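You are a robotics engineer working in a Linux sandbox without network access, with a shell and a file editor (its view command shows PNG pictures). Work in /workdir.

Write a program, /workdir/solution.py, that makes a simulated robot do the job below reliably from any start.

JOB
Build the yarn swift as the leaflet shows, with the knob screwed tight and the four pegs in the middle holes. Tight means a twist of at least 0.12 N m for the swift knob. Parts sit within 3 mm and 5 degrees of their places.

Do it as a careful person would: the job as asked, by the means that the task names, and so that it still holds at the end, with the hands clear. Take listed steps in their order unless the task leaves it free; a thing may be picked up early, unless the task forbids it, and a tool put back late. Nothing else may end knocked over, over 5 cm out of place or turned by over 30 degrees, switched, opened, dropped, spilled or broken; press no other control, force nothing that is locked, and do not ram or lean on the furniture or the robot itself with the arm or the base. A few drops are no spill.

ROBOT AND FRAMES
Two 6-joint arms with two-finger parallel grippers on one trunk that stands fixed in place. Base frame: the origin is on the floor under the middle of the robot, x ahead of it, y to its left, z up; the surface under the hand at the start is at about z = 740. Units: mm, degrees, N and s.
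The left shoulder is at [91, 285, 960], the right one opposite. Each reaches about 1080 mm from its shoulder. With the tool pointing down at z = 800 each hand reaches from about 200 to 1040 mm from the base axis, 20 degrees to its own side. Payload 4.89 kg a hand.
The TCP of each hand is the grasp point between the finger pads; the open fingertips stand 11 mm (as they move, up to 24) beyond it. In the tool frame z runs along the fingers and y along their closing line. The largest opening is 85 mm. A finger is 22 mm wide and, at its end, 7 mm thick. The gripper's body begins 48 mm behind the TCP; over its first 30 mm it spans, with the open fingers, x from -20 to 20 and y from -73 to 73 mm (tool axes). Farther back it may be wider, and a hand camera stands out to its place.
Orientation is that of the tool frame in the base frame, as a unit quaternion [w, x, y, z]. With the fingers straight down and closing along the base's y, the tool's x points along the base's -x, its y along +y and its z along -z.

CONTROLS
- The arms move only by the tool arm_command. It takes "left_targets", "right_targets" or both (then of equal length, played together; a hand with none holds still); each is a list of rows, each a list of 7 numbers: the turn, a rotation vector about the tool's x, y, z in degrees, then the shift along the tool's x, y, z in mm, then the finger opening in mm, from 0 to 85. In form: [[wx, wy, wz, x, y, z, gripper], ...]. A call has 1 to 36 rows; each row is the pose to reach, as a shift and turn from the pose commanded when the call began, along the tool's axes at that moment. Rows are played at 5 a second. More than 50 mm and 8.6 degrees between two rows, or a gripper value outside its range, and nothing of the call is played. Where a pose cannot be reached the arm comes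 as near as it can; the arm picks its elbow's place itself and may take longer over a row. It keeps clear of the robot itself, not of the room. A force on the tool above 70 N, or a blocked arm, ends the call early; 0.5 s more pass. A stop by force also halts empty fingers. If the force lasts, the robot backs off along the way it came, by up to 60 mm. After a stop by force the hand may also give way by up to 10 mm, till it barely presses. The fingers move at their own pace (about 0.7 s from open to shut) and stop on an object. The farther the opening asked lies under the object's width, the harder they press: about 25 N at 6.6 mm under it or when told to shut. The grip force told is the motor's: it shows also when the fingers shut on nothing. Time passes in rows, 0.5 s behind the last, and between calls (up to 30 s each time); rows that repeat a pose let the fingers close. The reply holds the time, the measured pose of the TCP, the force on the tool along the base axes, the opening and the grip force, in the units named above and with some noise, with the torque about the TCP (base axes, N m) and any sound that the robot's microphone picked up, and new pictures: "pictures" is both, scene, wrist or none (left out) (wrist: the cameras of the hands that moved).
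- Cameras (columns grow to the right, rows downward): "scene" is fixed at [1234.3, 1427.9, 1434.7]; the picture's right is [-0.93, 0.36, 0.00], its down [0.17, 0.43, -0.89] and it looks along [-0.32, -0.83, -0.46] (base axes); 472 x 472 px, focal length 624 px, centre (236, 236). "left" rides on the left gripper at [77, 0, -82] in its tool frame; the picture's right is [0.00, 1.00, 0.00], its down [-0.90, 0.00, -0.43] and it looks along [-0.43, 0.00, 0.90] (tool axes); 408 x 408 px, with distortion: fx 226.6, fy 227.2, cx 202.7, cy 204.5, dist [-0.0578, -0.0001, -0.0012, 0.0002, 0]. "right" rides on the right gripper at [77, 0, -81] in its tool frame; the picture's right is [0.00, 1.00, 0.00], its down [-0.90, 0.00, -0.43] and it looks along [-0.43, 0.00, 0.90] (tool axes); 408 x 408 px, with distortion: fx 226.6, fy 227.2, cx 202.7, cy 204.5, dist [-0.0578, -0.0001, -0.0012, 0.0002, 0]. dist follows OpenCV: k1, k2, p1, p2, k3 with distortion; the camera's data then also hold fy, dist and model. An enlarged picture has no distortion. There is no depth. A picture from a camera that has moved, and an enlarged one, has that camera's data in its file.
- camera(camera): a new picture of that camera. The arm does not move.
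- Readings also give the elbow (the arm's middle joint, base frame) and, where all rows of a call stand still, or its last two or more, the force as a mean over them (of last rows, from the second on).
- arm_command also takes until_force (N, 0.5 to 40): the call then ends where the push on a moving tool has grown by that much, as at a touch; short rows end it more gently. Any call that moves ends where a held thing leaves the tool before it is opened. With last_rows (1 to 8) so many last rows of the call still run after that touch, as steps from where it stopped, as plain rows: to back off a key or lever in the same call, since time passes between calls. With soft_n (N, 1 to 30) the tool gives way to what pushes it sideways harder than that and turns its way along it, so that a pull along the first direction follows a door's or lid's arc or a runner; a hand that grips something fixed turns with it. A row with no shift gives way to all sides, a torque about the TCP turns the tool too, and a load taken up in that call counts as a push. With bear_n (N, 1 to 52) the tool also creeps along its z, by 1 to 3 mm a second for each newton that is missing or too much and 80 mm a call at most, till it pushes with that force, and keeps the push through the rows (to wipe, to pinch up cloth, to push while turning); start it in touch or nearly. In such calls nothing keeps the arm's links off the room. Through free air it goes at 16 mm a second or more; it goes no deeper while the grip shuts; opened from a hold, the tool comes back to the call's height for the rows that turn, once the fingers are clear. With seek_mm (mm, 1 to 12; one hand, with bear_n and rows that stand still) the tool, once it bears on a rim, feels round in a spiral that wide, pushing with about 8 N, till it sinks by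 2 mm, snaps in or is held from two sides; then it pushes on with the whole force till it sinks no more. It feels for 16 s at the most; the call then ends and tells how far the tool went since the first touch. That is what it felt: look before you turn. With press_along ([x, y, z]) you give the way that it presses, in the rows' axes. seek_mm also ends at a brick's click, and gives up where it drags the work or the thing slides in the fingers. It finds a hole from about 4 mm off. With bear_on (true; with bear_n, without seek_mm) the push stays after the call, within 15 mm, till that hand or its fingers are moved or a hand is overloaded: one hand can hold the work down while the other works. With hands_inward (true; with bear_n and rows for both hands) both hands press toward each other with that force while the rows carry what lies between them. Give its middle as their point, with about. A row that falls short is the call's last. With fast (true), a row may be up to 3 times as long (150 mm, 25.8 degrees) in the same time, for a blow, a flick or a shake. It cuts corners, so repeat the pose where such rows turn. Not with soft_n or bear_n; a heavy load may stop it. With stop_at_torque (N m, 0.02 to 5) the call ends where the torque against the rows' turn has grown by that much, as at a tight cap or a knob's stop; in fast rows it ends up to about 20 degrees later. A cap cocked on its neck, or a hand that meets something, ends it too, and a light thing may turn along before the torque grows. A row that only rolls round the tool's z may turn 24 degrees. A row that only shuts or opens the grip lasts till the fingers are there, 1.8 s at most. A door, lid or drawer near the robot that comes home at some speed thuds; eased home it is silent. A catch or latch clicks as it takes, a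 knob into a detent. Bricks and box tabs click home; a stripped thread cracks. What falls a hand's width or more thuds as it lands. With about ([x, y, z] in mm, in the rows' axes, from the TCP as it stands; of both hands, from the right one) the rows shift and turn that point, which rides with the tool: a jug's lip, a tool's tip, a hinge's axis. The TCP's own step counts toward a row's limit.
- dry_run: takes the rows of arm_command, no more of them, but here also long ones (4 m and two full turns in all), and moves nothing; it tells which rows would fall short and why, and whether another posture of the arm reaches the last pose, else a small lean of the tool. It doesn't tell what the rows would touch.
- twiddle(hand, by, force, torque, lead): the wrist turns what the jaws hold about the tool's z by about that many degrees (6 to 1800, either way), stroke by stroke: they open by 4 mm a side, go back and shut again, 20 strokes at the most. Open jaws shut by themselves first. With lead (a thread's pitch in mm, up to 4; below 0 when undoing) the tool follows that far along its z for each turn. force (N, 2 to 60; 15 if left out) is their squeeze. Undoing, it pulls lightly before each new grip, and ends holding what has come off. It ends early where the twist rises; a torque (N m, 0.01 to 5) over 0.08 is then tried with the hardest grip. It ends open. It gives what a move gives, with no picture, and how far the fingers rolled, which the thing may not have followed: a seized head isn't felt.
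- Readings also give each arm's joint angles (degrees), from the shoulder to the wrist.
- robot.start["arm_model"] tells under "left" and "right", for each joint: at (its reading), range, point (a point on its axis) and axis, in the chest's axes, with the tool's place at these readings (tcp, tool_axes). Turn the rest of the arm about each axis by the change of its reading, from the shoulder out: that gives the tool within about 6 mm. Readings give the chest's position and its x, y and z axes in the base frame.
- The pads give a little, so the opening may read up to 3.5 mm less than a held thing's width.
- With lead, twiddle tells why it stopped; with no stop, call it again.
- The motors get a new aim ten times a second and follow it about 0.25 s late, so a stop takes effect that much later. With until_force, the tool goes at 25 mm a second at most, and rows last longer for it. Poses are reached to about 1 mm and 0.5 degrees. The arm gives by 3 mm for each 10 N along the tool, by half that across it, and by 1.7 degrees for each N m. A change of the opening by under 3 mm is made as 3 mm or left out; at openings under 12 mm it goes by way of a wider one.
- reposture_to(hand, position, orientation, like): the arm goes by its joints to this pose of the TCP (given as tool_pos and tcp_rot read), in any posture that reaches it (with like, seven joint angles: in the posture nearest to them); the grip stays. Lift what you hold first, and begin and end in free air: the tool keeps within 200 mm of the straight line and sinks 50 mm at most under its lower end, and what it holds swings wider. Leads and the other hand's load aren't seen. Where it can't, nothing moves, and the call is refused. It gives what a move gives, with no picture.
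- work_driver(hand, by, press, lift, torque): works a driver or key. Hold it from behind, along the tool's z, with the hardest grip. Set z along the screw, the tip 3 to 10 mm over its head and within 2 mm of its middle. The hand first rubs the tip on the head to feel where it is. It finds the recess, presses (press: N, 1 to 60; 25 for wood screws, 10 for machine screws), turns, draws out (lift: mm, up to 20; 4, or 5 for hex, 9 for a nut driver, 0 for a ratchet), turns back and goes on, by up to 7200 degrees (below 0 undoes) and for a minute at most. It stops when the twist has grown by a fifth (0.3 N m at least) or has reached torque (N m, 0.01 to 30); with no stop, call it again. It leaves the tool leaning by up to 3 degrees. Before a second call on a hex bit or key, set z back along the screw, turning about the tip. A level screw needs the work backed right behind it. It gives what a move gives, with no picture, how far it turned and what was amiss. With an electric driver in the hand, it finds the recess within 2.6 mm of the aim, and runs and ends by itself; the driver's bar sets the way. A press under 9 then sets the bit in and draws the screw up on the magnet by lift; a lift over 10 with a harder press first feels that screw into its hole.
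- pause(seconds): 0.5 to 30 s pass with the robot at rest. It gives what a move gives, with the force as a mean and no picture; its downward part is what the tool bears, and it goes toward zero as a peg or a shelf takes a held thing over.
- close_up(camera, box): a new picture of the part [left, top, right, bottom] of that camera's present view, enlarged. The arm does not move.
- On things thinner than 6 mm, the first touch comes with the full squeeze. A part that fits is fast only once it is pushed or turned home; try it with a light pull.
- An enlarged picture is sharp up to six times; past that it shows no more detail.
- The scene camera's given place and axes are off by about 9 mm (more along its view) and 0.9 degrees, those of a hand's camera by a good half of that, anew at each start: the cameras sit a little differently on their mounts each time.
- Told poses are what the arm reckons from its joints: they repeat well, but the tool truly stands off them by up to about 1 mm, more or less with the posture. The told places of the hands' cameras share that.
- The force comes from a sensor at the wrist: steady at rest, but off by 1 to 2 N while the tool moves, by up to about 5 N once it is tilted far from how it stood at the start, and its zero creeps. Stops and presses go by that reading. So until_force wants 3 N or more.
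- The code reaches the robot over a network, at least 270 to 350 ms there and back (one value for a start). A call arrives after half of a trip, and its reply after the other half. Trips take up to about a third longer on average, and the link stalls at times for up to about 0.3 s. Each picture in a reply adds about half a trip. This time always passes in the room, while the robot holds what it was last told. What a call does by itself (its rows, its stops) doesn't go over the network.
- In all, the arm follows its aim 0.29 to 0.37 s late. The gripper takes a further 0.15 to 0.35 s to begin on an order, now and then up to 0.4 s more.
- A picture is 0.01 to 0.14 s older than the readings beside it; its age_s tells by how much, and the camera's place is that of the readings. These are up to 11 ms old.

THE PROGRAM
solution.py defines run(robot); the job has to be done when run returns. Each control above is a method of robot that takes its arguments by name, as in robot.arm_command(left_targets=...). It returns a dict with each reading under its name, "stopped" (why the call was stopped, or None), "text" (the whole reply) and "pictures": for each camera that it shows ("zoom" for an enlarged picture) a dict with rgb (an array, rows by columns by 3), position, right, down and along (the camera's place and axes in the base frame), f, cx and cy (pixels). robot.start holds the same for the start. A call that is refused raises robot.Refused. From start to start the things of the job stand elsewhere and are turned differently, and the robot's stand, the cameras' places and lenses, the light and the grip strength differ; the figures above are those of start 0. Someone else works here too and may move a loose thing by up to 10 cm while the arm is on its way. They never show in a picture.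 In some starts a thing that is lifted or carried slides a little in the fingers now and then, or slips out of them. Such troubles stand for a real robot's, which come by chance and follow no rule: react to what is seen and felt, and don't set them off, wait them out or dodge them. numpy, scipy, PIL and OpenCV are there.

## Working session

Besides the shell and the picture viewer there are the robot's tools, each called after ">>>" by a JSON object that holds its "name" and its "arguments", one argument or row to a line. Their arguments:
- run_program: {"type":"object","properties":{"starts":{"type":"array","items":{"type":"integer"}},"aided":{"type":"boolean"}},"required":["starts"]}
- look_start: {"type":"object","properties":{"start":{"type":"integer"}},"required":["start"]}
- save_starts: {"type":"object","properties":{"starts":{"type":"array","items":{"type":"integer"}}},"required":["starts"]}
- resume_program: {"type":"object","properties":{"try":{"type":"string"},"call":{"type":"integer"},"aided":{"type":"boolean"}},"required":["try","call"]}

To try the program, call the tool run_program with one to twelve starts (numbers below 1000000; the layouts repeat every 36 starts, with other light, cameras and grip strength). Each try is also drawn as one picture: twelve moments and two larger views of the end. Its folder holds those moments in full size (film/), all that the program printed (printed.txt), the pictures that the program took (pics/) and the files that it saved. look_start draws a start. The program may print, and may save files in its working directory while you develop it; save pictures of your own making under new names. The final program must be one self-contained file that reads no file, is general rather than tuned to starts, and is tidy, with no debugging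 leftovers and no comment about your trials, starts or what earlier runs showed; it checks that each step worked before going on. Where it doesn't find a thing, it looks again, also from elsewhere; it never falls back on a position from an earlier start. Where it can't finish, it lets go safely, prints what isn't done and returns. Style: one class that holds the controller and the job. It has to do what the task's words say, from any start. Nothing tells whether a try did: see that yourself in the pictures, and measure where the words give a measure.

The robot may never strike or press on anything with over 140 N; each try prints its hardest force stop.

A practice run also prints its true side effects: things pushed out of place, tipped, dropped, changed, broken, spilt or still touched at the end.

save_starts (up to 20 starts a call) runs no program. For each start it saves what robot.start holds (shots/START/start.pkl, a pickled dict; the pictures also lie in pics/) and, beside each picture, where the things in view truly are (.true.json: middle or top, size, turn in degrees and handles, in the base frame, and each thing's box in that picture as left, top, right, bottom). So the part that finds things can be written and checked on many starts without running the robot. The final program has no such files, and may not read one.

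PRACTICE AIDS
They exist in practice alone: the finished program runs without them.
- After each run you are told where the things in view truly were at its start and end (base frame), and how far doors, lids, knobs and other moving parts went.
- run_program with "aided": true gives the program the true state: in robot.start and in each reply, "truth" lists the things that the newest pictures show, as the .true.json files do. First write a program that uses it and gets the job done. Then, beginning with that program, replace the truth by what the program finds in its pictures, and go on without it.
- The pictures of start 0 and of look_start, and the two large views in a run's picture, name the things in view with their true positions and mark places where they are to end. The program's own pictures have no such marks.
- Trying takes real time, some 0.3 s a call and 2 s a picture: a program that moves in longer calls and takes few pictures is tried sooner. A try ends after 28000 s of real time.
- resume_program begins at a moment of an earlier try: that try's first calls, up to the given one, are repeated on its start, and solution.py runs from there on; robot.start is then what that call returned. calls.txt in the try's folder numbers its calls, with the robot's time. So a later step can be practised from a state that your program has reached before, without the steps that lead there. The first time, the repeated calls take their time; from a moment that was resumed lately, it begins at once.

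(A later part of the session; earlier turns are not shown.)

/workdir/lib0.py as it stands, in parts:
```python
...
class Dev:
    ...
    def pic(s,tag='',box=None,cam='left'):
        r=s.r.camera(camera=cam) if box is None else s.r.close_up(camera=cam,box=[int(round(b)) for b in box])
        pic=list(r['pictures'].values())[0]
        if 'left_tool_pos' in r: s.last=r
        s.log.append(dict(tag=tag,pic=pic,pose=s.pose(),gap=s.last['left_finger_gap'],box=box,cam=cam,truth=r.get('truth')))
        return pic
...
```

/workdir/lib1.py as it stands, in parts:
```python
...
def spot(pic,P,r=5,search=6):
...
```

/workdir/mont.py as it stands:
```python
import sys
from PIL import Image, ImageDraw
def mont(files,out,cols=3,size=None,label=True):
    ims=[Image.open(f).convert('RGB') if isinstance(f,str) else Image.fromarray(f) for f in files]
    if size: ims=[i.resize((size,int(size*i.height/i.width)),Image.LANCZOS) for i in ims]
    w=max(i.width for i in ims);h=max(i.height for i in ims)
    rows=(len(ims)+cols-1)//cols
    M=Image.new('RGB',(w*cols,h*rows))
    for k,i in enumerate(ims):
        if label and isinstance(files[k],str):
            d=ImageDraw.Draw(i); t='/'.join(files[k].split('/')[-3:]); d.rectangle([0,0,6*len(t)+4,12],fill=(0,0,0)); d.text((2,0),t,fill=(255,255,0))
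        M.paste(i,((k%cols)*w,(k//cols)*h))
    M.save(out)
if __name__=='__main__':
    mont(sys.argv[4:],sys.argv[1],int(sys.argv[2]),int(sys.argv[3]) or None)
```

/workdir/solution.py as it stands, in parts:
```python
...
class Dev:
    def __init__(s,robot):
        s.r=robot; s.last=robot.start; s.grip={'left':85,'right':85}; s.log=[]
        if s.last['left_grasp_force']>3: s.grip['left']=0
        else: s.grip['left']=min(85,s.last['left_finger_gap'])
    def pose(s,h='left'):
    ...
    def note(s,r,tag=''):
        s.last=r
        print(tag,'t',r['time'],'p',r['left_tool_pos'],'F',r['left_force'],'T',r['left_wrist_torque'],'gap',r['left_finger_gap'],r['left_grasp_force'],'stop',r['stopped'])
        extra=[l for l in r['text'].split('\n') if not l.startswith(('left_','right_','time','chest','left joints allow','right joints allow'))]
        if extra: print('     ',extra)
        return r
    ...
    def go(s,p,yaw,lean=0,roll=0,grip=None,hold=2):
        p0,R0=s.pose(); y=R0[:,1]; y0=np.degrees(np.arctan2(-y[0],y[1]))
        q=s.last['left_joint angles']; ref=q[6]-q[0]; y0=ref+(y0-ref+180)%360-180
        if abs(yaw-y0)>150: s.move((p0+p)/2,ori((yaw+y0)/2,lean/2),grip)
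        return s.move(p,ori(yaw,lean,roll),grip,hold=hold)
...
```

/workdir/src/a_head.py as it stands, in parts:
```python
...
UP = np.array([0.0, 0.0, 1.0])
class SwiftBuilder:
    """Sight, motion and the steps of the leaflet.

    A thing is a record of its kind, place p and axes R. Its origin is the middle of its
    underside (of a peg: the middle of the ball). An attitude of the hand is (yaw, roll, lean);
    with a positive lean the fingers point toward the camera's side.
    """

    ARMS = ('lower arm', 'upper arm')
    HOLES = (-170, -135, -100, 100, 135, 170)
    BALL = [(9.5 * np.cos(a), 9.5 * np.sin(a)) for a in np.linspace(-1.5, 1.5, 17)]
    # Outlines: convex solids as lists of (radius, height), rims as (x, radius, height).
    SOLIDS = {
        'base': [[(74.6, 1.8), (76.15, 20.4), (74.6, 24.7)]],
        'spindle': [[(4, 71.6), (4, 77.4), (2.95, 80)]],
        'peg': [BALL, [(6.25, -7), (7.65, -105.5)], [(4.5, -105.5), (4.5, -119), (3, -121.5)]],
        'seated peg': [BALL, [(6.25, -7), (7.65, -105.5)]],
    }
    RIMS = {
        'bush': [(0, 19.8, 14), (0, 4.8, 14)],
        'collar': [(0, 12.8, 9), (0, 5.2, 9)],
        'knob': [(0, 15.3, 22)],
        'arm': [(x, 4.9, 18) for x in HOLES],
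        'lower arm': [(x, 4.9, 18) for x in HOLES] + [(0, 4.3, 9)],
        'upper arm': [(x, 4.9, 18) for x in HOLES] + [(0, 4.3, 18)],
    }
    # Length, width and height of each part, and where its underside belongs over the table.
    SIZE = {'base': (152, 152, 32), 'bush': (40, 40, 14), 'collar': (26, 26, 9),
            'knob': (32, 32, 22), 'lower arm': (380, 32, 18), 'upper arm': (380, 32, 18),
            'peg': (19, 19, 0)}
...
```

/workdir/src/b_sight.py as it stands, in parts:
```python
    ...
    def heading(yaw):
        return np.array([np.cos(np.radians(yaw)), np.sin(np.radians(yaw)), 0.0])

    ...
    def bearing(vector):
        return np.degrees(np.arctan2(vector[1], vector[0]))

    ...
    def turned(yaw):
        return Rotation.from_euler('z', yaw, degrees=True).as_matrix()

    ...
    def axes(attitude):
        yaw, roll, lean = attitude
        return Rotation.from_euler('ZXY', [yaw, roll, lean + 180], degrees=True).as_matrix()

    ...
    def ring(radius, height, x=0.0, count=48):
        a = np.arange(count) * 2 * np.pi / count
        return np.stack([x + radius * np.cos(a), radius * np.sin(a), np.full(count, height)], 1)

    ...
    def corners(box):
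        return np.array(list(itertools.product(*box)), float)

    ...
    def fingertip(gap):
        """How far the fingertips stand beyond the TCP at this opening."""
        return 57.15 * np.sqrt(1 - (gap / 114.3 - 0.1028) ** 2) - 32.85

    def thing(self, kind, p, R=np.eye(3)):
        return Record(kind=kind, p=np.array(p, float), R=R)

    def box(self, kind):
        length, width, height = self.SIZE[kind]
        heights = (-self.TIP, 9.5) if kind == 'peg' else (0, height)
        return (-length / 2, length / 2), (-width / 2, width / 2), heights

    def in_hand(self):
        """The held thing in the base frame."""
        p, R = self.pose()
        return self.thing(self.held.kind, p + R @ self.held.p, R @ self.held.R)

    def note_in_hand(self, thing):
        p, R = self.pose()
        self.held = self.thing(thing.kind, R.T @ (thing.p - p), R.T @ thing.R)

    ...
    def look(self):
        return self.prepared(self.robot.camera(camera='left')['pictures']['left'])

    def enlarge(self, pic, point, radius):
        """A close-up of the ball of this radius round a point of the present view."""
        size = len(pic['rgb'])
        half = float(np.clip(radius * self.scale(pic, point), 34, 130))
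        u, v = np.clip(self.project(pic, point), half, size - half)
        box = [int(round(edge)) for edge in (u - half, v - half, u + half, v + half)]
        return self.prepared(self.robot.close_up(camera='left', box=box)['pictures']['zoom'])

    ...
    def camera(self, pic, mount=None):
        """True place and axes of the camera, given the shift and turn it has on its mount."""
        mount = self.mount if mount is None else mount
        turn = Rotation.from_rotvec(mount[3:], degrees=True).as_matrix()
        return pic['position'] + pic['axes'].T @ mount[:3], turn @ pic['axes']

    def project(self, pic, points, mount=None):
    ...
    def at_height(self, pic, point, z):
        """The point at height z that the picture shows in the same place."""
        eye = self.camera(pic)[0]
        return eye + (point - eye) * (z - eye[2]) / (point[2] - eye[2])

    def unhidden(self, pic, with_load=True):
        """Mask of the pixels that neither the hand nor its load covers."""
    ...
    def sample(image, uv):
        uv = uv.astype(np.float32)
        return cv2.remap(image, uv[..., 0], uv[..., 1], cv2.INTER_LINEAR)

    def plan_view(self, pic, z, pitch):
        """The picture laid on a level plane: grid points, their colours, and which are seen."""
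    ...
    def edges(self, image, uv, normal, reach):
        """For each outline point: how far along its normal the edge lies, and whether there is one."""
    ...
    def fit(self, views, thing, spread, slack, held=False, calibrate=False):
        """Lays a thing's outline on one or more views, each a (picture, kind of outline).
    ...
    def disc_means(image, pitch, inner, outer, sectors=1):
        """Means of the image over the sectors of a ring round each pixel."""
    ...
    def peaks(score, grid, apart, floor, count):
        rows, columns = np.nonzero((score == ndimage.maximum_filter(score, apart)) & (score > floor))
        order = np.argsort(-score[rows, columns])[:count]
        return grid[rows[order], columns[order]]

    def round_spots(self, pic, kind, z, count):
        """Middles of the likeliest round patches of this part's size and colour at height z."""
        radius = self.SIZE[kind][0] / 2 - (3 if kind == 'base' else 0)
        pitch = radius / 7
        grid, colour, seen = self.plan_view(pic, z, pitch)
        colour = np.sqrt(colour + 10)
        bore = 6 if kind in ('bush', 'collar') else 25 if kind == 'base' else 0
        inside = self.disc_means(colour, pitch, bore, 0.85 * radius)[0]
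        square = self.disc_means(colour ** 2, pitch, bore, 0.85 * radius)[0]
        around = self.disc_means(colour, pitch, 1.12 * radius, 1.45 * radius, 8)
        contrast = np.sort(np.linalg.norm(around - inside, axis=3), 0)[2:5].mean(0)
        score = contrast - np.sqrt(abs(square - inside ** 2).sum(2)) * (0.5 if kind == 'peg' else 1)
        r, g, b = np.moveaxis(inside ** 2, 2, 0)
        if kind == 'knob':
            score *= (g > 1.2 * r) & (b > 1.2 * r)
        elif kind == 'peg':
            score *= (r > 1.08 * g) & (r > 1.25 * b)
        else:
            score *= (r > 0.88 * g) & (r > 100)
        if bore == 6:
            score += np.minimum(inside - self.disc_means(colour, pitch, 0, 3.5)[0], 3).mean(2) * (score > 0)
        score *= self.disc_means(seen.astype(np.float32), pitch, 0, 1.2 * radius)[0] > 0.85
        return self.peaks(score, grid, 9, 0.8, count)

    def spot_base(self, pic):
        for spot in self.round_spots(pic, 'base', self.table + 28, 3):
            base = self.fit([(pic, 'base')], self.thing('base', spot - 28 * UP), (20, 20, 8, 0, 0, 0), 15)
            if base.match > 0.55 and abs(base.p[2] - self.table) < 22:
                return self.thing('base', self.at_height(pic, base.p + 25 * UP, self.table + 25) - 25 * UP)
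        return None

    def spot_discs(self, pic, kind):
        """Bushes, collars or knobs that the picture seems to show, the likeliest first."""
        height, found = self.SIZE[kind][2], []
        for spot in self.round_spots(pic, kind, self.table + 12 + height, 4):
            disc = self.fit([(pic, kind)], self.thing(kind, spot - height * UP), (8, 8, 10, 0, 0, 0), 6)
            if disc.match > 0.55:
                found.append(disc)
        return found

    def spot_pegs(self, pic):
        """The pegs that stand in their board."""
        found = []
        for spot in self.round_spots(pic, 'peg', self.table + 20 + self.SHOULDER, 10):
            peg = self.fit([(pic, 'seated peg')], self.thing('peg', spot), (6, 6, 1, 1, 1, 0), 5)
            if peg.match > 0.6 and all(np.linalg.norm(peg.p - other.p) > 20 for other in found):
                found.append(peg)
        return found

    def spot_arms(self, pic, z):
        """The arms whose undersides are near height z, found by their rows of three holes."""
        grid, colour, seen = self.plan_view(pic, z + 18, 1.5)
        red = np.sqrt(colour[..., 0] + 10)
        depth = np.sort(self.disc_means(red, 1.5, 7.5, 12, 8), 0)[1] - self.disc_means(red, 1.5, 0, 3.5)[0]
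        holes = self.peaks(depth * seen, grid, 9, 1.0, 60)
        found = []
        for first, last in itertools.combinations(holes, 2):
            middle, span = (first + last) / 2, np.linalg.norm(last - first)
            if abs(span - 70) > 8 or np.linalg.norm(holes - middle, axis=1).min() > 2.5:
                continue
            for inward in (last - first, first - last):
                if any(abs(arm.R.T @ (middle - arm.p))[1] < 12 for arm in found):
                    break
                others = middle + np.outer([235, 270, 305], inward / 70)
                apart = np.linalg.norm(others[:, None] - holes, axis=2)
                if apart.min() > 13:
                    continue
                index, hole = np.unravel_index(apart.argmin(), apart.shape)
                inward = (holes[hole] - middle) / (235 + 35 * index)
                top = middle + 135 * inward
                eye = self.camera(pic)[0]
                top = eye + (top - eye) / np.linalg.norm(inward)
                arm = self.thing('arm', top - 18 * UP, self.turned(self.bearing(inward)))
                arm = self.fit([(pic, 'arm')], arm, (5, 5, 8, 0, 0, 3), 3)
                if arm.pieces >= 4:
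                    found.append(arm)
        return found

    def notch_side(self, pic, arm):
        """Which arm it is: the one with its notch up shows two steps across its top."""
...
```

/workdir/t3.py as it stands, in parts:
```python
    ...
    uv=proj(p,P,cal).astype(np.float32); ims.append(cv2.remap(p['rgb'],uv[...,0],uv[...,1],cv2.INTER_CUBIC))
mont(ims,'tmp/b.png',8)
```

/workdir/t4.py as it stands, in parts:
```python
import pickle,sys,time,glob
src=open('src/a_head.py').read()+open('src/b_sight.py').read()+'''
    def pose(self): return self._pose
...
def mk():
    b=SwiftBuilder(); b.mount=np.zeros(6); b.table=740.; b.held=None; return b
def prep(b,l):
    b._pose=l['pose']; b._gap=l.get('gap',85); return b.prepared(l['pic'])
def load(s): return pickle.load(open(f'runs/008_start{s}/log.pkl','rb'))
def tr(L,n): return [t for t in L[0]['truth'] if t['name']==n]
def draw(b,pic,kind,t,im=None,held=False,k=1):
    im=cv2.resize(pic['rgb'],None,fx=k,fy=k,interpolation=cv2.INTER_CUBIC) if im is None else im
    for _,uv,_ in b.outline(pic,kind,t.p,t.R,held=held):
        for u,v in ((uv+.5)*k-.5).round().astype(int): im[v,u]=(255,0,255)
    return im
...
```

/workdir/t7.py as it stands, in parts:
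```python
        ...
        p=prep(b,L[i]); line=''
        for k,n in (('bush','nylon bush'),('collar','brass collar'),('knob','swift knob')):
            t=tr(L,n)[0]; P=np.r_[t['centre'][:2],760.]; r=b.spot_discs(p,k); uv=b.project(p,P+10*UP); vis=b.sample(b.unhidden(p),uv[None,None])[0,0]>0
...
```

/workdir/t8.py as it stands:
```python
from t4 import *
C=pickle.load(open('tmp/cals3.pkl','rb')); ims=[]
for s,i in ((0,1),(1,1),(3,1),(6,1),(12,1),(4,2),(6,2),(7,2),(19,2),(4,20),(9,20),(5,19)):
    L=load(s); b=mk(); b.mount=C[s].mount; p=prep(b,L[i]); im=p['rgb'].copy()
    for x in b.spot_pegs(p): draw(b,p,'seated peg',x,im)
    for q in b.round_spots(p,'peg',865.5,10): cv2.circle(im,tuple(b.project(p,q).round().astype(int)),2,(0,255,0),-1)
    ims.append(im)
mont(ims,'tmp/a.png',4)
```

View /workdir/tmp/a.png

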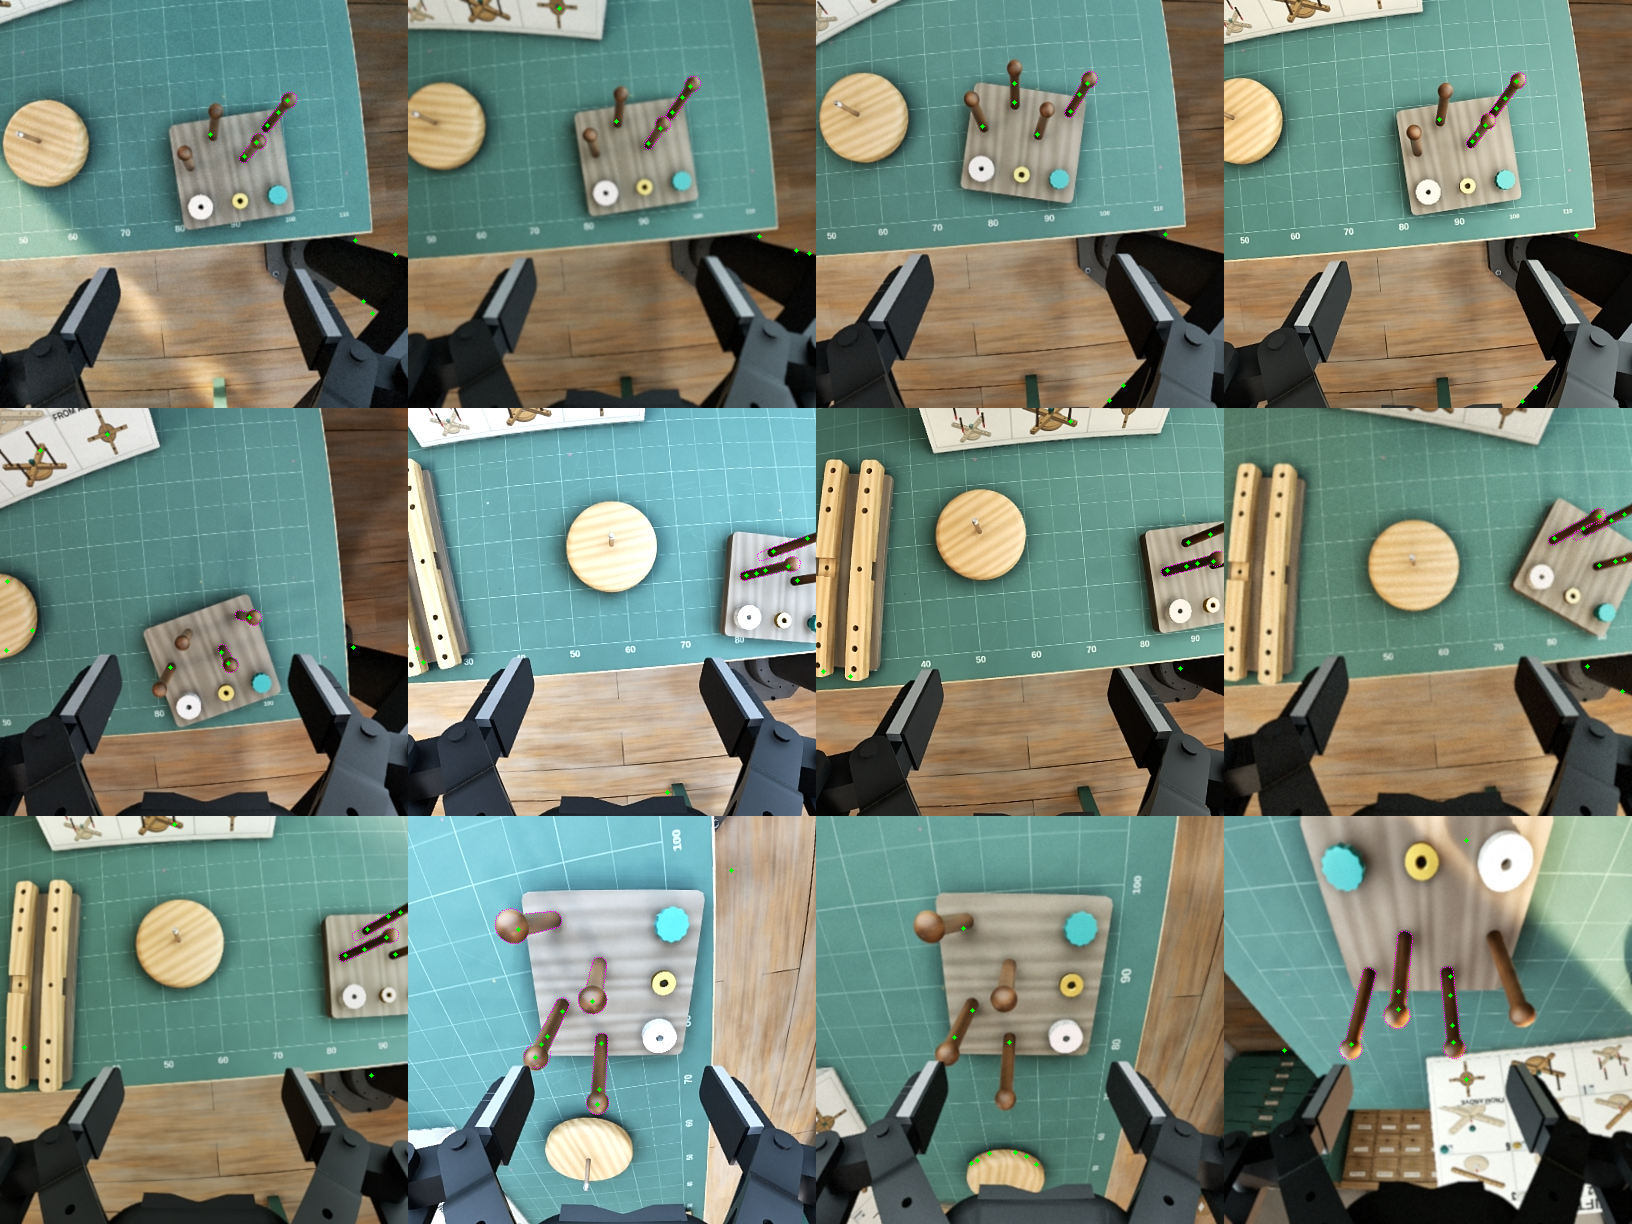

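```bash
cd /workdir && python3 - <<'E'
s=open('src/b_sight.py').read()
a=s.index("        radius = self.SIZE[kind][0] / 2 - (3"); e=s.index("    def spot_base")
s=s[:a]+'''        radius = self.SIZE[kind][0] / 2
        pitch = radius / 7
        grid, colour, seen = self.plan_view(pic, z, pitch)
        colour = np.sqrt(colour + 10)
        inside = self.disc_means(colour, pitch, 0.55 * radius, 0.9 * radius, 8)
        around = self.disc_means(colour, pitch, 1.12 * radius, 1.45 * radius, 8)
        r, g, b = np.moveaxis(inside ** 2, 3, 0)
        if kind == 'knob':
            likely = (g > 1.2 * r) & (b > 1.2 * r) & (b > 80)
        elif kind == 'peg':
            likely = (r > 1.06 * g) & (r > 1.2 * b)
        else:
            likely = (r > 0.88 * g) & (r > 100)
        score = np.sort(np.linalg.norm(around - inside, axis=3) * likely, 0)[2:5].mean(0)
        score -= 0.7 * np.linalg.norm(inside.std(0), axis=2) + (likely.sum(0) < 7) * 9
        if kind in ('bush', 'collar'):
            bore = inside.mean(0) - self.disc_means(colour, pitch, 0, 3.5)[0]
            score += np.minimum(bore.mean(2), 3) * (score > 0)
        score *= self.disc_means(seen.astype(np.float32), pitch, 0, 1.3 * radius)[0] > 0.85
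        return self.peaks(score, grid, 9, 0.5, count)

'''+s[e:]
s=s.replace("if peg.match > 0.6 and all","if peg.match > 0.7 and all")
open('src/b_sight.py','w').write(s)
E
python3 t8.py; python3 t7.py | grep -v '^   '; cat > t9.py <<'E'
from t4 import *
C=pickle.load(open('tmp/cals3.pkl','rb')); ims=[]
for k,n in (('bush','nylon bush'),('collar','brass collar'),('knob','swift knob')):
  rr=[]
  for s in S:
    L=load(s); b=mk(); b.mount=C[s].mount; t=tr(L,n)[0]; p=prep(b,[l for l in L if l['tag']==n][0]); P=b.thing(k,np.r_[t['centre'][:2],760.])
    f=b.fit([(p,k),(prep(b,L[19]),k),(prep(b,L[20]),k)],P,(5,5,5,0,0,0),4)
    g=b.fit([(p,k)],f,(2,2,0,0,0,0),2); h=b.fit([(p,k)],f,(5,5,5,0,0,0),2)
    o=[]
    for x,r,z in b.RIMS[k]:
        uv=b.project(p,g.p+b.ring(r,z)); uv2=b.project(p,g.p+b.ring(r+1,z)); nn=uv2-uv; sc=np.linalg.norm(nn,axis=1); d,ok=b.edges(p['smooth'],uv,nn/sc[:,None],5); o.append(r+np.median((d/sc)[ok]))
    rr.append([*(f.p-P.p),f.match,g.match,h.p[2]-f.p[2],*o])
    if s in (0,4,5,14):
        c=b.project(p,g.p+10*UP).round().astype(int); im=draw(b,p,k,g,k=2); ims.append(np.pad(im,((200,200),(200,200),(0,0)))[2*c[1]:2*c[1]+400,2*c[0]:2*c[0]+400])
  print(k,np.mean(rr,0).round(2),np.std(rr,0).round(2))
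mont(ims,'tmp/b.png',4)
E
python3 t9.py
```

```text
0 b8X5 c9 k9 p9p9p9p9 | b8 c8 _- p9 | b7 c8 k9 p8p9p9 | b7 c8 k9 p9p9p9p9 | b8X6 c8 k9 p9p9p9p8 6.8
1 b7 c8 k9 p9p8 | b8 c8 _- p7 | b7X6 c7 k9 p9 | b6 c7 k9 p9p9p8 | b7X6 c7 k9 p9p9p9p9 7.0
3 b7X7 c9 k9 p9p9p9p9 | b8 c9 -  | b7 c9 k9 p9p9p9 | b7X6 c8 k9 p9p9p9p9 | b8X6 c9 k9 p9p9p9p9 6.8
4 b7 c9 k9 p9p9p8 | b8 c9 _- p9 | b7X6 c8 k9 p9p9p9 | b6X5 c7 k9 p9p9 | b7 c8 k9 p9p9p9p9 7.0
5 b7X5 c8 k9 p7p8 | - c8 k9 p9 | - c7 k9 p8p9 | b6 c7 k9 p8p9p7 | b5 c7 k9 p8p9p8 7.4
6 b7 c9 k9X5 p9p9 | b8 c9 _- X9 | b7 c8 k9X5  | b8 c8 k9 p9p9 | b8 c9 k9 p9p9p9p9 7.1
7 b8 c8 k9 p9p8p9p9 | b8 c8 k9  | b6 c7 k9 p9p9p9 | b6 c7 k9 p9p9p9p9 | b7 c7 k9 p8p9p9p9 7.0
9 b7 c8X7 k9 p9p9p9 | _- c8 - p9p8 | b6X5 c7 k9 p9 | b6 c7 k9 p9p8p9p9 | b7 c8 k9 p9p9p9p9 7.1
12 b8 c8X5 k9 p9p9p8 | _- _- _-  | b7 c8 k9 p9p9 | b6 c7 k9X6 p9p9p8p9 | b8 c8 k9 p9p9p9p9 6.8
14 b7 c8 k9 p9p8p9 | b8 c8 _- p8 | b6 c8 k9 p9p9 | b6 c8 k9 p9p9p9 | b5 c8 k9 p9p9p9p9 7.1
18 b7 c9 k9 p8p9p9p9 | b8 c9 k9  | b7 c8 k9 p9p9p9 | b7 c8 k9 p9p9p9p9 | b8X6 c9 k9 p9p9p9p9 7.0
19 b7 c9 k9 p9p9p8 | b8 c8 _- p9 | b6 c8 k9 p9 | b6 c8 k9 p9p8p9p9 | b7 c8 k9 p9p9p9p9 7.3
bush [-0.58  0.37  0.22  0.63  0.78  1.03 19.88  4.25] [0.59 0.71 0.64 0.1  0.02 0.35 0.03 0.03]
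collar [-0.18  0.08 -1.08  0.75  0.94  1.17 12.85  4.82] [0.54 0.81 0.67 0.12 0.03 0.71 0.04 0.37]
knob [-0.22 -0.43 -2.25  0.78  0.83 -3.02 15.07] [0.52 0.91 0.58 0.06 0.02 0.86 0.04]
```

View /workdir/tmp/b.png

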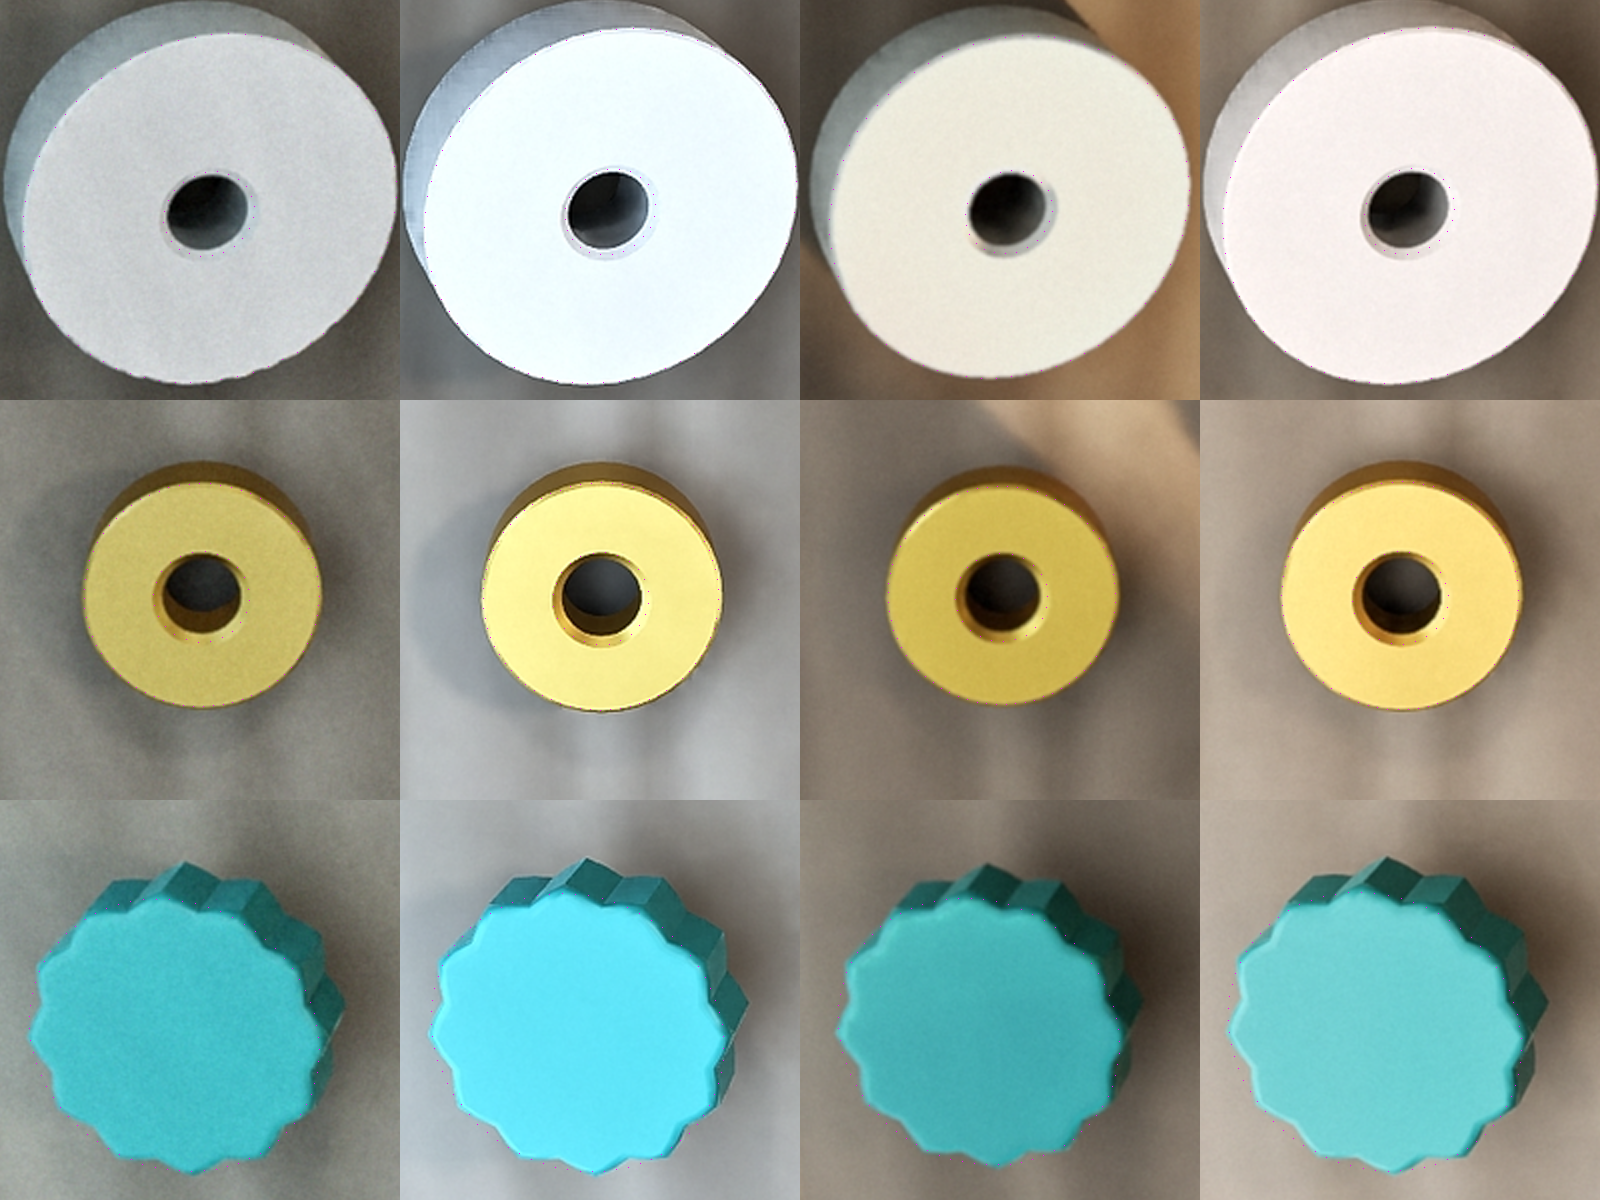

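```bash
cd /workdir && sed -i 's/for s,i in ((0,1).*/for s,i in ((1,1),(1,15),(4,1),(4,19),(5,1),(6,1),(6,15),(9,15)):/' t8.py && python3 t8.py
```

```text
(no output)
```

View /workdir/tmp/a.png

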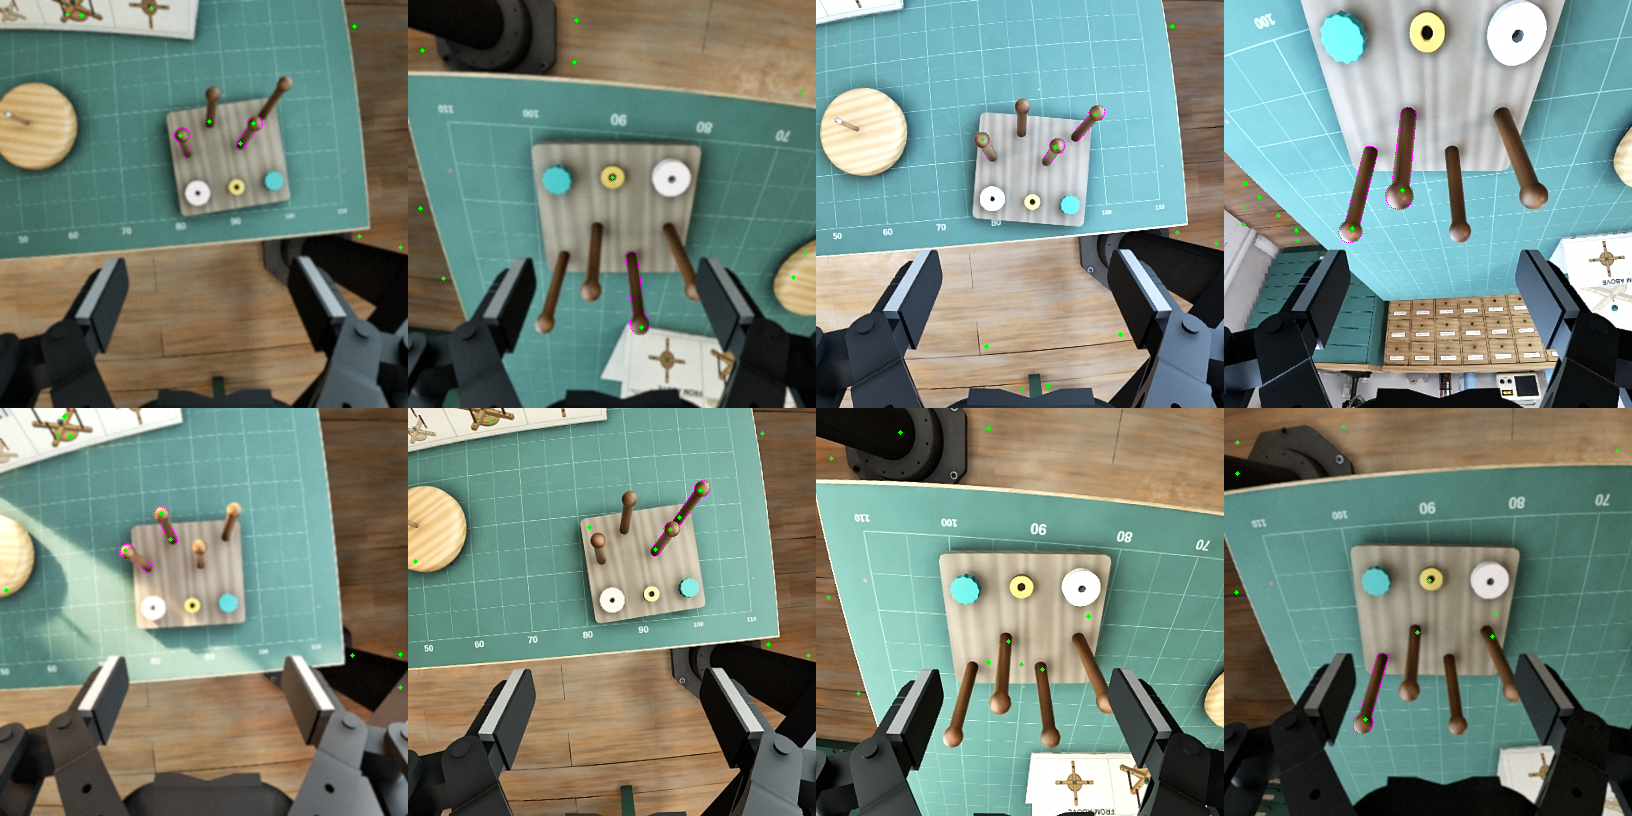

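```bash
cd /workdir && python3 - <<'E'
s=open('src/b_sight.py').read()
a=s.index("    def spot_pegs"); e=s.index("    def spot_arms")
s=s[:a]+'''    def peg_spots(self, pic, z, downs):
        """Likely pegs with their balls at height z, as (ball, way from the ball to the tip)."""
        grid, _, seen = self.plan_view(pic, z, 2.5)
        r, g, b = np.moveaxis(pic['smooth'], 2, 0)
        brown = (((r > 1.06 * g) & (r > 1.2 * b)) * self.unhidden(pic)).astype(np.float32)
        colour = np.sqrt(pic['smooth'] + 10)
        stations = [(depth, 6.1 + depth / 68, a) for depth in (22, 38, 54, 70, 86, 100) for a in (90, 270)]
        stations += [(0, 9.5, a) for a in range(60, 301, 40)] + [(self.SHOULDER, 6, a) for a in (-30, 30)]
        depth, radius, angle = np.array(stations).T
        score, way = np.zeros(seen.shape), np.zeros(seen.shape, int)
        maybe = seen & (self.sample(cv2.blur(brown, (5, 5)), self.project(pic, grid)) > 0.4)
        for index, down in enumerate(downs):
            where = maybe.copy()
            for along in (30, 60, 90):
                where &= self.sample(brown, self.project(pic, grid + along * down)) > 0.3
            balls = grid[where][:30000, None]
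            if not len(balls):
                continue
            ray = balls - self.camera(pic)[0]
            side = np.cross(down, ray) + 1e-9
            onward = np.cross(ray, side)
            side, onward = (v / np.linalg.norm(v, axis=2, keepdims=True) for v in (side, onward))
            out = np.cos(np.radians(angle))[:, None] * onward + np.sin(np.radians(angle))[:, None] * side
            inner, outer = (self.project(pic, balls + depth[:, None] * down + (radius + k)[:, None] * out)
                            for k in (-2.5, 3))
            step = np.linalg.norm(self.sample(colour, inner) - self.sample(colour, outer), axis=2)
            value = np.zeros(seen.shape)
            value.flat[np.flatnonzero(where)[:30000]] = (self.sample(brown, inner) * step / (step + 2)).mean(1)
            way[value > score] = index
            score = np.maximum(score, value)
        spots = self.peaks(score, np.dstack([grid, way]), 11, 0.3, 8)
        return [(spot[:3], downs[int(spot[3])]) for spot in spots]

    def spot_pegs(self, pic):
        """The pegs that stand in their board."""
        found = []
        for ball, _ in self.peg_spots(pic, self.table + 20 + self.SHOULDER, [-UP]):
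            peg = self.fit([(pic, 'seated peg')], self.thing('peg', ball), (6, 6, 1, 0.5, 0.5, 0), 4)
            if peg.match > 0.72 and all(np.linalg.norm(peg.p - other.p) > 25 for other in found):
                found.append(peg)
        return found

'''+s[e:]
s=s.replace("""        elif kind == 'peg':
            likely = (r > 1.06 * g) & (r > 1.2 * b)
""","")
s=s.replace("            if disc.match > 0.55:\n","            if disc.match > 0.6 and -20 < disc.p[2] - self.table < 85:\n")
open('src/b_sight.py','w').write(s)
s=open('src/a_head.py').read()
s=s.replace("[(0, 19.8, 14), (0, 4.8, 14)]","[(0, 19.9, 13.8), (0, 4.25, 13.2)]").replace("[(0, 12.8, 9), (0, 5.2, 9)]","[(0, 12.85, 8.6), (0, 4.25, 8)]").replace("[(0, 15.3, 22)]","[(0, 15, 20.5)]")
open('src/a_head.py','w').write(s)
E
sed -i "s/for q in b.round_spots(p,'peg',865.5,10)/for q,_ in b.peg_spots(p,865.5,[-UP])/" t8.py; python3 t8.py;  python3 t7.py | grep -v '^   '; python3 t9.py
```

```text
0 b9 c9 k9 p9p9p9p9 | b9 c9 _- p9 | b9X6 c9 k9 p9p8p9 | b9 c9 k9 p9p9p9p9 | b9X6 c9 k9 p9p8p9p9 6.7
1 b9 c9 k9 p9p9p8p8 | b9 c9 _- p7X8 | b8X6 c9 k9 p9p8p9X7 | b8 c9 k9 p9p8p9p9 | b8X6 c9 k9 p9p8p9p9 6.5
3 b9X6 c9 k9 p9p9p9p9 | b9 c9 - p9 | b9 c9 k9 p9p9p9p9 | b9 c9 k9 p9p9p9p9 | b9X6 c9 k9 p9p9p9p9 6.0
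4 b9 c9 k9 p9p9p9p8 | b9 c9 _- p9 | b9X6 c9 k9 p9p9p9X8 | b9 c9 k9 p9p9p9p9 | b8 c9 k9 p9p9p9p9 5.3
5 b8X6 c9 k9 p8p7p8 | - c9 k9 p8p9p9 | b6 c9 k9 p9p8 | b8 c9 k9 p8p9p7 | b6 c9 k9 p8p9p9p8 6.2
6 b9 c9 k9 p9p9p9p8 | b9 c9 _- X9 | b9 c9 k9 p9p9p9p9 | b9 c9 k9 p9p9p9p9 | b9 c9 k9 p9p9p9p9 6.5
7 b8 c9 k9 p8p9p9p9 | b9 c9 k9 p8 | b8 c9 k9 p9p9p9p9 | b8 c9 k9 p9p9p9p9 | b8 c9 k9 p9p9p9p9 6.3
9 b7 c9X7 k9 p9p9p7p9 | _- c9 - p9p8 | b8 c9 k9 p9p8p9p9 | b9 c9 k9 p8p9p9p9 | b9 c9 k9 p9p9p9p9 5.8
12 b9 c9X6 k9 p8p9p9p9 | _- _- _- p9 | b9 c9 k9 p8p9p9 | b9 c9 k9X6 p8p9p9p9 | b9 c9 k9 p9p9p9p9 5.9
14 b9 c9 k9 p9p9p8p7 | b9 c9 _- p8 | b8 c9 k9 p9p9p9 | b8 c9 k9 p9p9p9p9 | b7 c9 k9 p9p9p9p9 6.0
18 b9 c9 k9 p9p9p8p9 | b9 c9 k9 p8 | b9X6 c9 k9 p9p9p9X7 | b9 c9 k9 p9p9p9p9 | b9X6 c9 k9 p9p9p9p9 5.9
19 b9 c9 k9 p9p9p7p9 | b9 c9 _- p9 | b8 c9 k9 p9p9p8 | b8 c9 k9 p8p9p9p9 | b8 c9 k9 p9p9p9p9 5.4
bush [-0.33  0.38 -0.21  0.76  0.99  0.5  19.94  4.27] [0.57 0.69 0.6  0.14 0.   0.29 0.02 0.03]
collar [-0.17  0.09 -0.87  0.89  0.94  0.56 12.87  4.37] [0.54 0.82 0.69 0.13 0.02 0.64 0.03 0.05]
knob [-0.15 -0.19 -0.29  0.9   0.97  0.28 14.98] [0.51 0.89 0.59 0.07 0.01 0.77 0.08]
```

```bash
cd /workdir && df -h . | tail -1 && cat >> src/a_head.py <<'E'
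    PITCH, TIGHT = 1.25, 0.2        # the knob's thread, and the twist to give it
    TRIES = 5

    def __init__(self, robot):
        self.robot = robot
        self.reading = robot.start
        self.shoulder = np.array(robot.start['chest position']) + robot.start['arm_model']['left']['point'][0]
        self.opening = 85.0
        self.mount = np.zeros(6)    # shift and turn of the camera against its told place
        self.table = 740.0
        self.base = None
        self.held = None            # the load, in the tool frame
        self.taken_from = None
        self.loose = {}             # parts that wait, where they were last seen
        self.pegs = []              # pegs that stand in their board
        self.built = {}             # parts on the spindle
        self.seated = {}            # pegs in the arms, by (arm, side)
        self.leaflet = np.zeros((0, 3))
E
cat > src/c_move.py <<'E'

    # ------------------------------------------------------------------ moving

    def pose(self):
        w, x, y, z = self.reading['left_tcp_rot']
        return np.array(self.reading['left_tool_pos'], float), Rotation.from_quat([x, y, z, w]).as_matrix()

    def gap(self):
        return self.reading['left_finger_gap']

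    def attitude(self):
        yaw, roll, lean = Rotation.from_matrix(self.pose()[1] * [-1, 1, -1]).as_euler('ZXY', degrees=True)
        joints = self.reading['left_joint angles']
        wound = joints[6] - joints[0]
        return np.array([wound + (yaw - wound + 180) % 360 - 180, roll, lean])

    def pan(self, point):
        """The way the arm points when its wrist is over this point."""
        way = (point - self.shoulder)[:2]
        return self.bearing(way) + np.degrees(np.arcsin(134 / max(np.linalg.norm(way), 140)))

    def posture(self, p, attitude, spare=0):
        """The attitude with its yaw wound into the wrist's range; None if the pose is out of reach."""
        along = self.axes(attitude)[:, 2]
        wrist = p - 242 * along
        pan = self.pan(wrist)
        outward = self.heading(pan)
        link = np.cross(along, self.heading(pan + 90))
        wrist = wrist - 100 * link / np.linalg.norm(link) - self.shoulder
        twist = (attitude[0] - pan + 180) % 360 - 180
        if np.hypot(wrist @ outward, wrist[2]) > 811 - spare or abs(twist) > 163:
            return None
        return np.array([pan + twist, attitude[1], attitude[2]])

    def command(self, rows, **options):
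        """Plays rows of (turn, shift). True if the touch asked for ended them."""
        targets = [[*map(float, row), self.opening] for row in rows]
        self.reading = self.robot.arm_command(left_targets=targets, **options)
        stopped = self.reading['stopped']
        touched = bool(stopped) and 'as was asked' in stopped
        if self.held and stopped and not touched:
            self.reading = self.robot.pause(seconds=1.5)
        if self.held and not self.grips(self.held.kind):
            kind = self.held.kind
            self.loose[kind], self.held = self.in_hand(), None
            raise RuntimeError(f'the {kind} has left the fingers')
        if stopped and not touched and 'seek_mm' not in options:
            raise RuntimeError(f'the arm was stopped: {stopped}')
        return touched

    def grips(self, kind):
        width = self.SIZE[kind][1]
        return self.reading['left_grasp_force'] > 5 and (0.55 if kind == 'peg' else 0.8) * width < self.gap() < width + 4

    def move(self, p=None, attitude=None, pace=40, rest=2, **options):
        """A straight move; pace is the longest row. True if the touch asked for ended it."""
        (p0, R0), a0 = self.pose(), self.attitude()
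        shift = np.zeros(3) if p is None else p - p0
        turn = np.zeros(3) if attitude is None else attitude - a0
        count = int(max(np.linalg.norm(shift) / pace, abs(turn).sum() / 8)) + 1
        parts = (np.arange(count) + 0.5) / count if count > 2 else np.arange(1, count) / count
        way = [(p0 + k * shift, self.axes(a0 + k * turn)) for k in [*parts, 1]]
        while way:
            piece, way = way[:21], way[21:]
            rows = [[*Rotation.from_matrix(R0.T @ R).as_rotvec(degrees=True), *R0.T @ (q - p0)] for q, R in piece]
            if self.command(rows + rows[-1:] * (0 if way else rest), **options):
                return True
            p0, R0 = piece[-1]
        return False

    def lift(self, height, **options):
        return self.move(self.pose()[0] + height * UP, **options)

    def settle(self, p, attitude):
        """Goes to a pose in free air and takes out what the arm misses it by."""
        self.move(p, attitude, pace=25)
        if np.linalg.norm(self.pose()[0] - p) > 0.4:
            self.move(p, attitude)
        if np.linalg.norm(self.pose()[0] - p) > 3:
            raise RuntimeError('the hand does not get where it should')

    def set_fingers(self, opening):
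        if opening == 0 or abs(opening - self.gap()) > 2:
            self.opening = float(opening)
            self.command(np.zeros((3, 6)))

    def obstacles(self, besides=None):
        """Points on all that is known to stand about."""
        points = [self.leaflet]
        for thing in (self.base, *self.built.values(), *self.loose.values(), *self.pegs, *self.seated.values()):
            if thing is None or thing is besides:
                continue
            length, _, height = self.SIZE[thing.kind]
            if thing.kind == 'peg':
                cloud = np.vstack([self.ring(9, z, count=6) for z in np.arange(8, -self.SHOULDER, -10)])
            elif thing.kind in self.ARMS:
                cloud = self.corners([np.linspace(-190, 190, 48), (-16, 16), (0, 18)])
            else:
                cloud = np.vstack([self.ring(k * length / 2, height, count=length // 3) for k in (0.5, 1)])
            if thing.kind == 'base':
                cloud = np.vstack([cloud, np.outer(np.arange(40, self.SPINDLE + 1, 8), UP)])
            points.append(thing.p + cloud @ thing.R.T)
        return np.vstack(points)

    @staticmethod
    def box_distance(points, box):
        low, high = np.array(box, float).T
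        return np.linalg.norm(np.maximum(np.maximum(low - points, points - high), 0), axis=1).min(initial=1e3)

    def clearance(self, p, attitude, gap, points, load=None):
        """How near the hand, and the load if one is given, comes to the points and the table."""
        R = self.axes(attitude)
        half, tip = gap / 2, self.fingertip(gap)
        knuckles = min(half + 53, 73)
        body = [((-20, 20), (-knuckles, knuckles), (-105, -45)), ((-39, 39), (0, 39), (-300, -90)),
                ((-54, 0), (0, 17), (-120, -84)), ((0, 98), (0, 16), (-125, -79))]
        fingers = [((-11, 11), (half, half + 8), (tip - 39, tip)), ((-11, 11), (half, half + 14), (tip - 39, tip - 6)),
                   ((-16, 16), (half, half + 26), (tip - 55, tip - 33))]
        local = (points[np.linalg.norm(points - p, axis=1) < 330] - p) @ R
        folded = np.column_stack([local[:, 0], abs(local[:, 1]), local[:, 2]])
        room = min(self.box_distance(folded, box) for box in body + fingers)
        room = min(room, p[2] - self.table - 5 + min((self.corners(box) @ R[2]).min() for box in body))
        if load:
            room = min(room, self.box_distance((local - load.p) @ load.R, self.box(load.kind)))
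        return room

    def travel(self, p, attitude):
        """Up, across and down to a pose, on the lowest way that keeps clear of everything."""
        p0, a0, points = self.pose()[0], self.attitude(), self.obstacles()
        count = int(max(np.linalg.norm(p - p0) / 15, abs(attitude - a0).sum() / 5)) + 2
        best = None
        for rise, fall in sorted(itertools.product(range(0, 241, 30), repeat=2), key=sum):
            start, end, room = p0 + rise * UP, p + fall * UP, 15
            if (rise and self.posture(start, a0 * [0, 1, 1] + [np.clip(a0[0] - self.pan(p0), -150, 150) + self.pan(p0), 0, 0]) is None
                    or fall and self.posture(end, attitude) is None):
                continue
            for k in np.linspace(0, 1, count):
                room = min(room, self.clearance(start + k * (end - start), a0 + k * (attitude - a0),
                                                self.gap(), points, self.held))
                if best and room <= best[0]:
                    break
            if best is None or room > best[0]:
                best = room, start, end
            if room >= 15:
                break
        _, start, end = best
        if start[2] > p0[2]:
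            self.move(start, pace=30, rest=0)
        self.move(end, attitude, pace=35 if self.held else 45, rest=0 if end[2] > p[2] else 2)
        if end[2] > p[2]:
            self.move(p, attitude, pace=30)

    def best_pose(self, offers, gap, points, headroom):
        """Of offers (cost, place, attitude, ...) the cheapest that is in reach and has room."""
        best, yaw = None, self.attitude()[0]
        for cost, p, attitude, *rest in offers:
            attitude = self.posture(p, attitude)
            if attitude is None or self.posture(p + headroom * UP, attitude) is None:
                continue
            cost += abs(attitude[0] - yaw) / 90
            if best and cost > best[0]:
                continue
            room = self.clearance(p, attitude, gap, points)
            cost += 1.5 * max(14 - room, 0) + 50 * (room < 3)
            if room > 0 and (best is None or cost < best[0]):
                best = cost, p, attitude, *rest
        return best and best[1:]

    def carrying(self, p, yaw):
        """The pose of the hand, turned to yaw, in which the load stands upright at p."""
        up = self.held.R[:, 2]
        attitude = np.array([yaw, np.degrees(np.arcsin(up[1])), np.degrees(np.arctan2(up[0], -up[2]))])
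        return p - self.axes(attitude) @ self.held.p, attitude

    def take(self, thing, p, attitude):
        """From just over a thing: goes down round it, shuts, and notes how it lies in the hand."""
        self.settle(np.r_[p[:2], self.pose()[0][2]], attitude)
        if self.move(p, attitude, pace=5, until_force=5):
            if self.pose()[0][2] > p[2] + 4:
                raise RuntimeError(f'the fingers met something beside the {thing.kind}')
            self.lift(1)
        self.set_fingers(0)
        if not self.grips(thing.kind):
            self.set_fingers(self.SIZE[thing.kind][1] + 16)
            raise RuntimeError(f'the fingers missed the {thing.kind}')
        self.note_in_hand(thing)
        # The pads centre the thing and square it to themselves.
        middle = self.held.p + self.held.R[:, 2] * self.SIZE[thing.kind][2] / 2
        up = self.held.R[:, 2] * [1, 0, 1]
        up /= np.linalg.norm(up)
        self.held.R = np.column_stack([np.cross([0, -1, 0], up), [0, -1, 0], up])
        self.held.p = middle * [1, 0, 1] - up * self.SIZE[thing.kind][2] / 2
        self.taken_from = thing
        self.loose.pop(thing.kind, None)

    def release(self, back=45):
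        """Opens a little and draws the fingers off the thing, which is returned as it was left."""
        thing, self.held = self.in_hand(), None
        self.set_fingers(self.SIZE[thing.kind][1] + 14)
        self.lift(back, pace=20)
        return thing

    def put_down(self, place, yaws):
        """Sets the load down at a place."""
        choice = self.best_pose([(0, *self.carrying(place, yaw)) for yaw in yaws], self.gap(), self.obstacles(), 30)
        if not choice:
            raise RuntimeError(f'there is no room to put the {self.held.kind} down')
        p, attitude = choice
        self.travel(p + 25 * UP, attitude)
        if not self.move(p - 12 * UP, attitude, pace=3, until_force=4):
            self.lift(-30, pace=3, until_force=4)
        thing = self.release()
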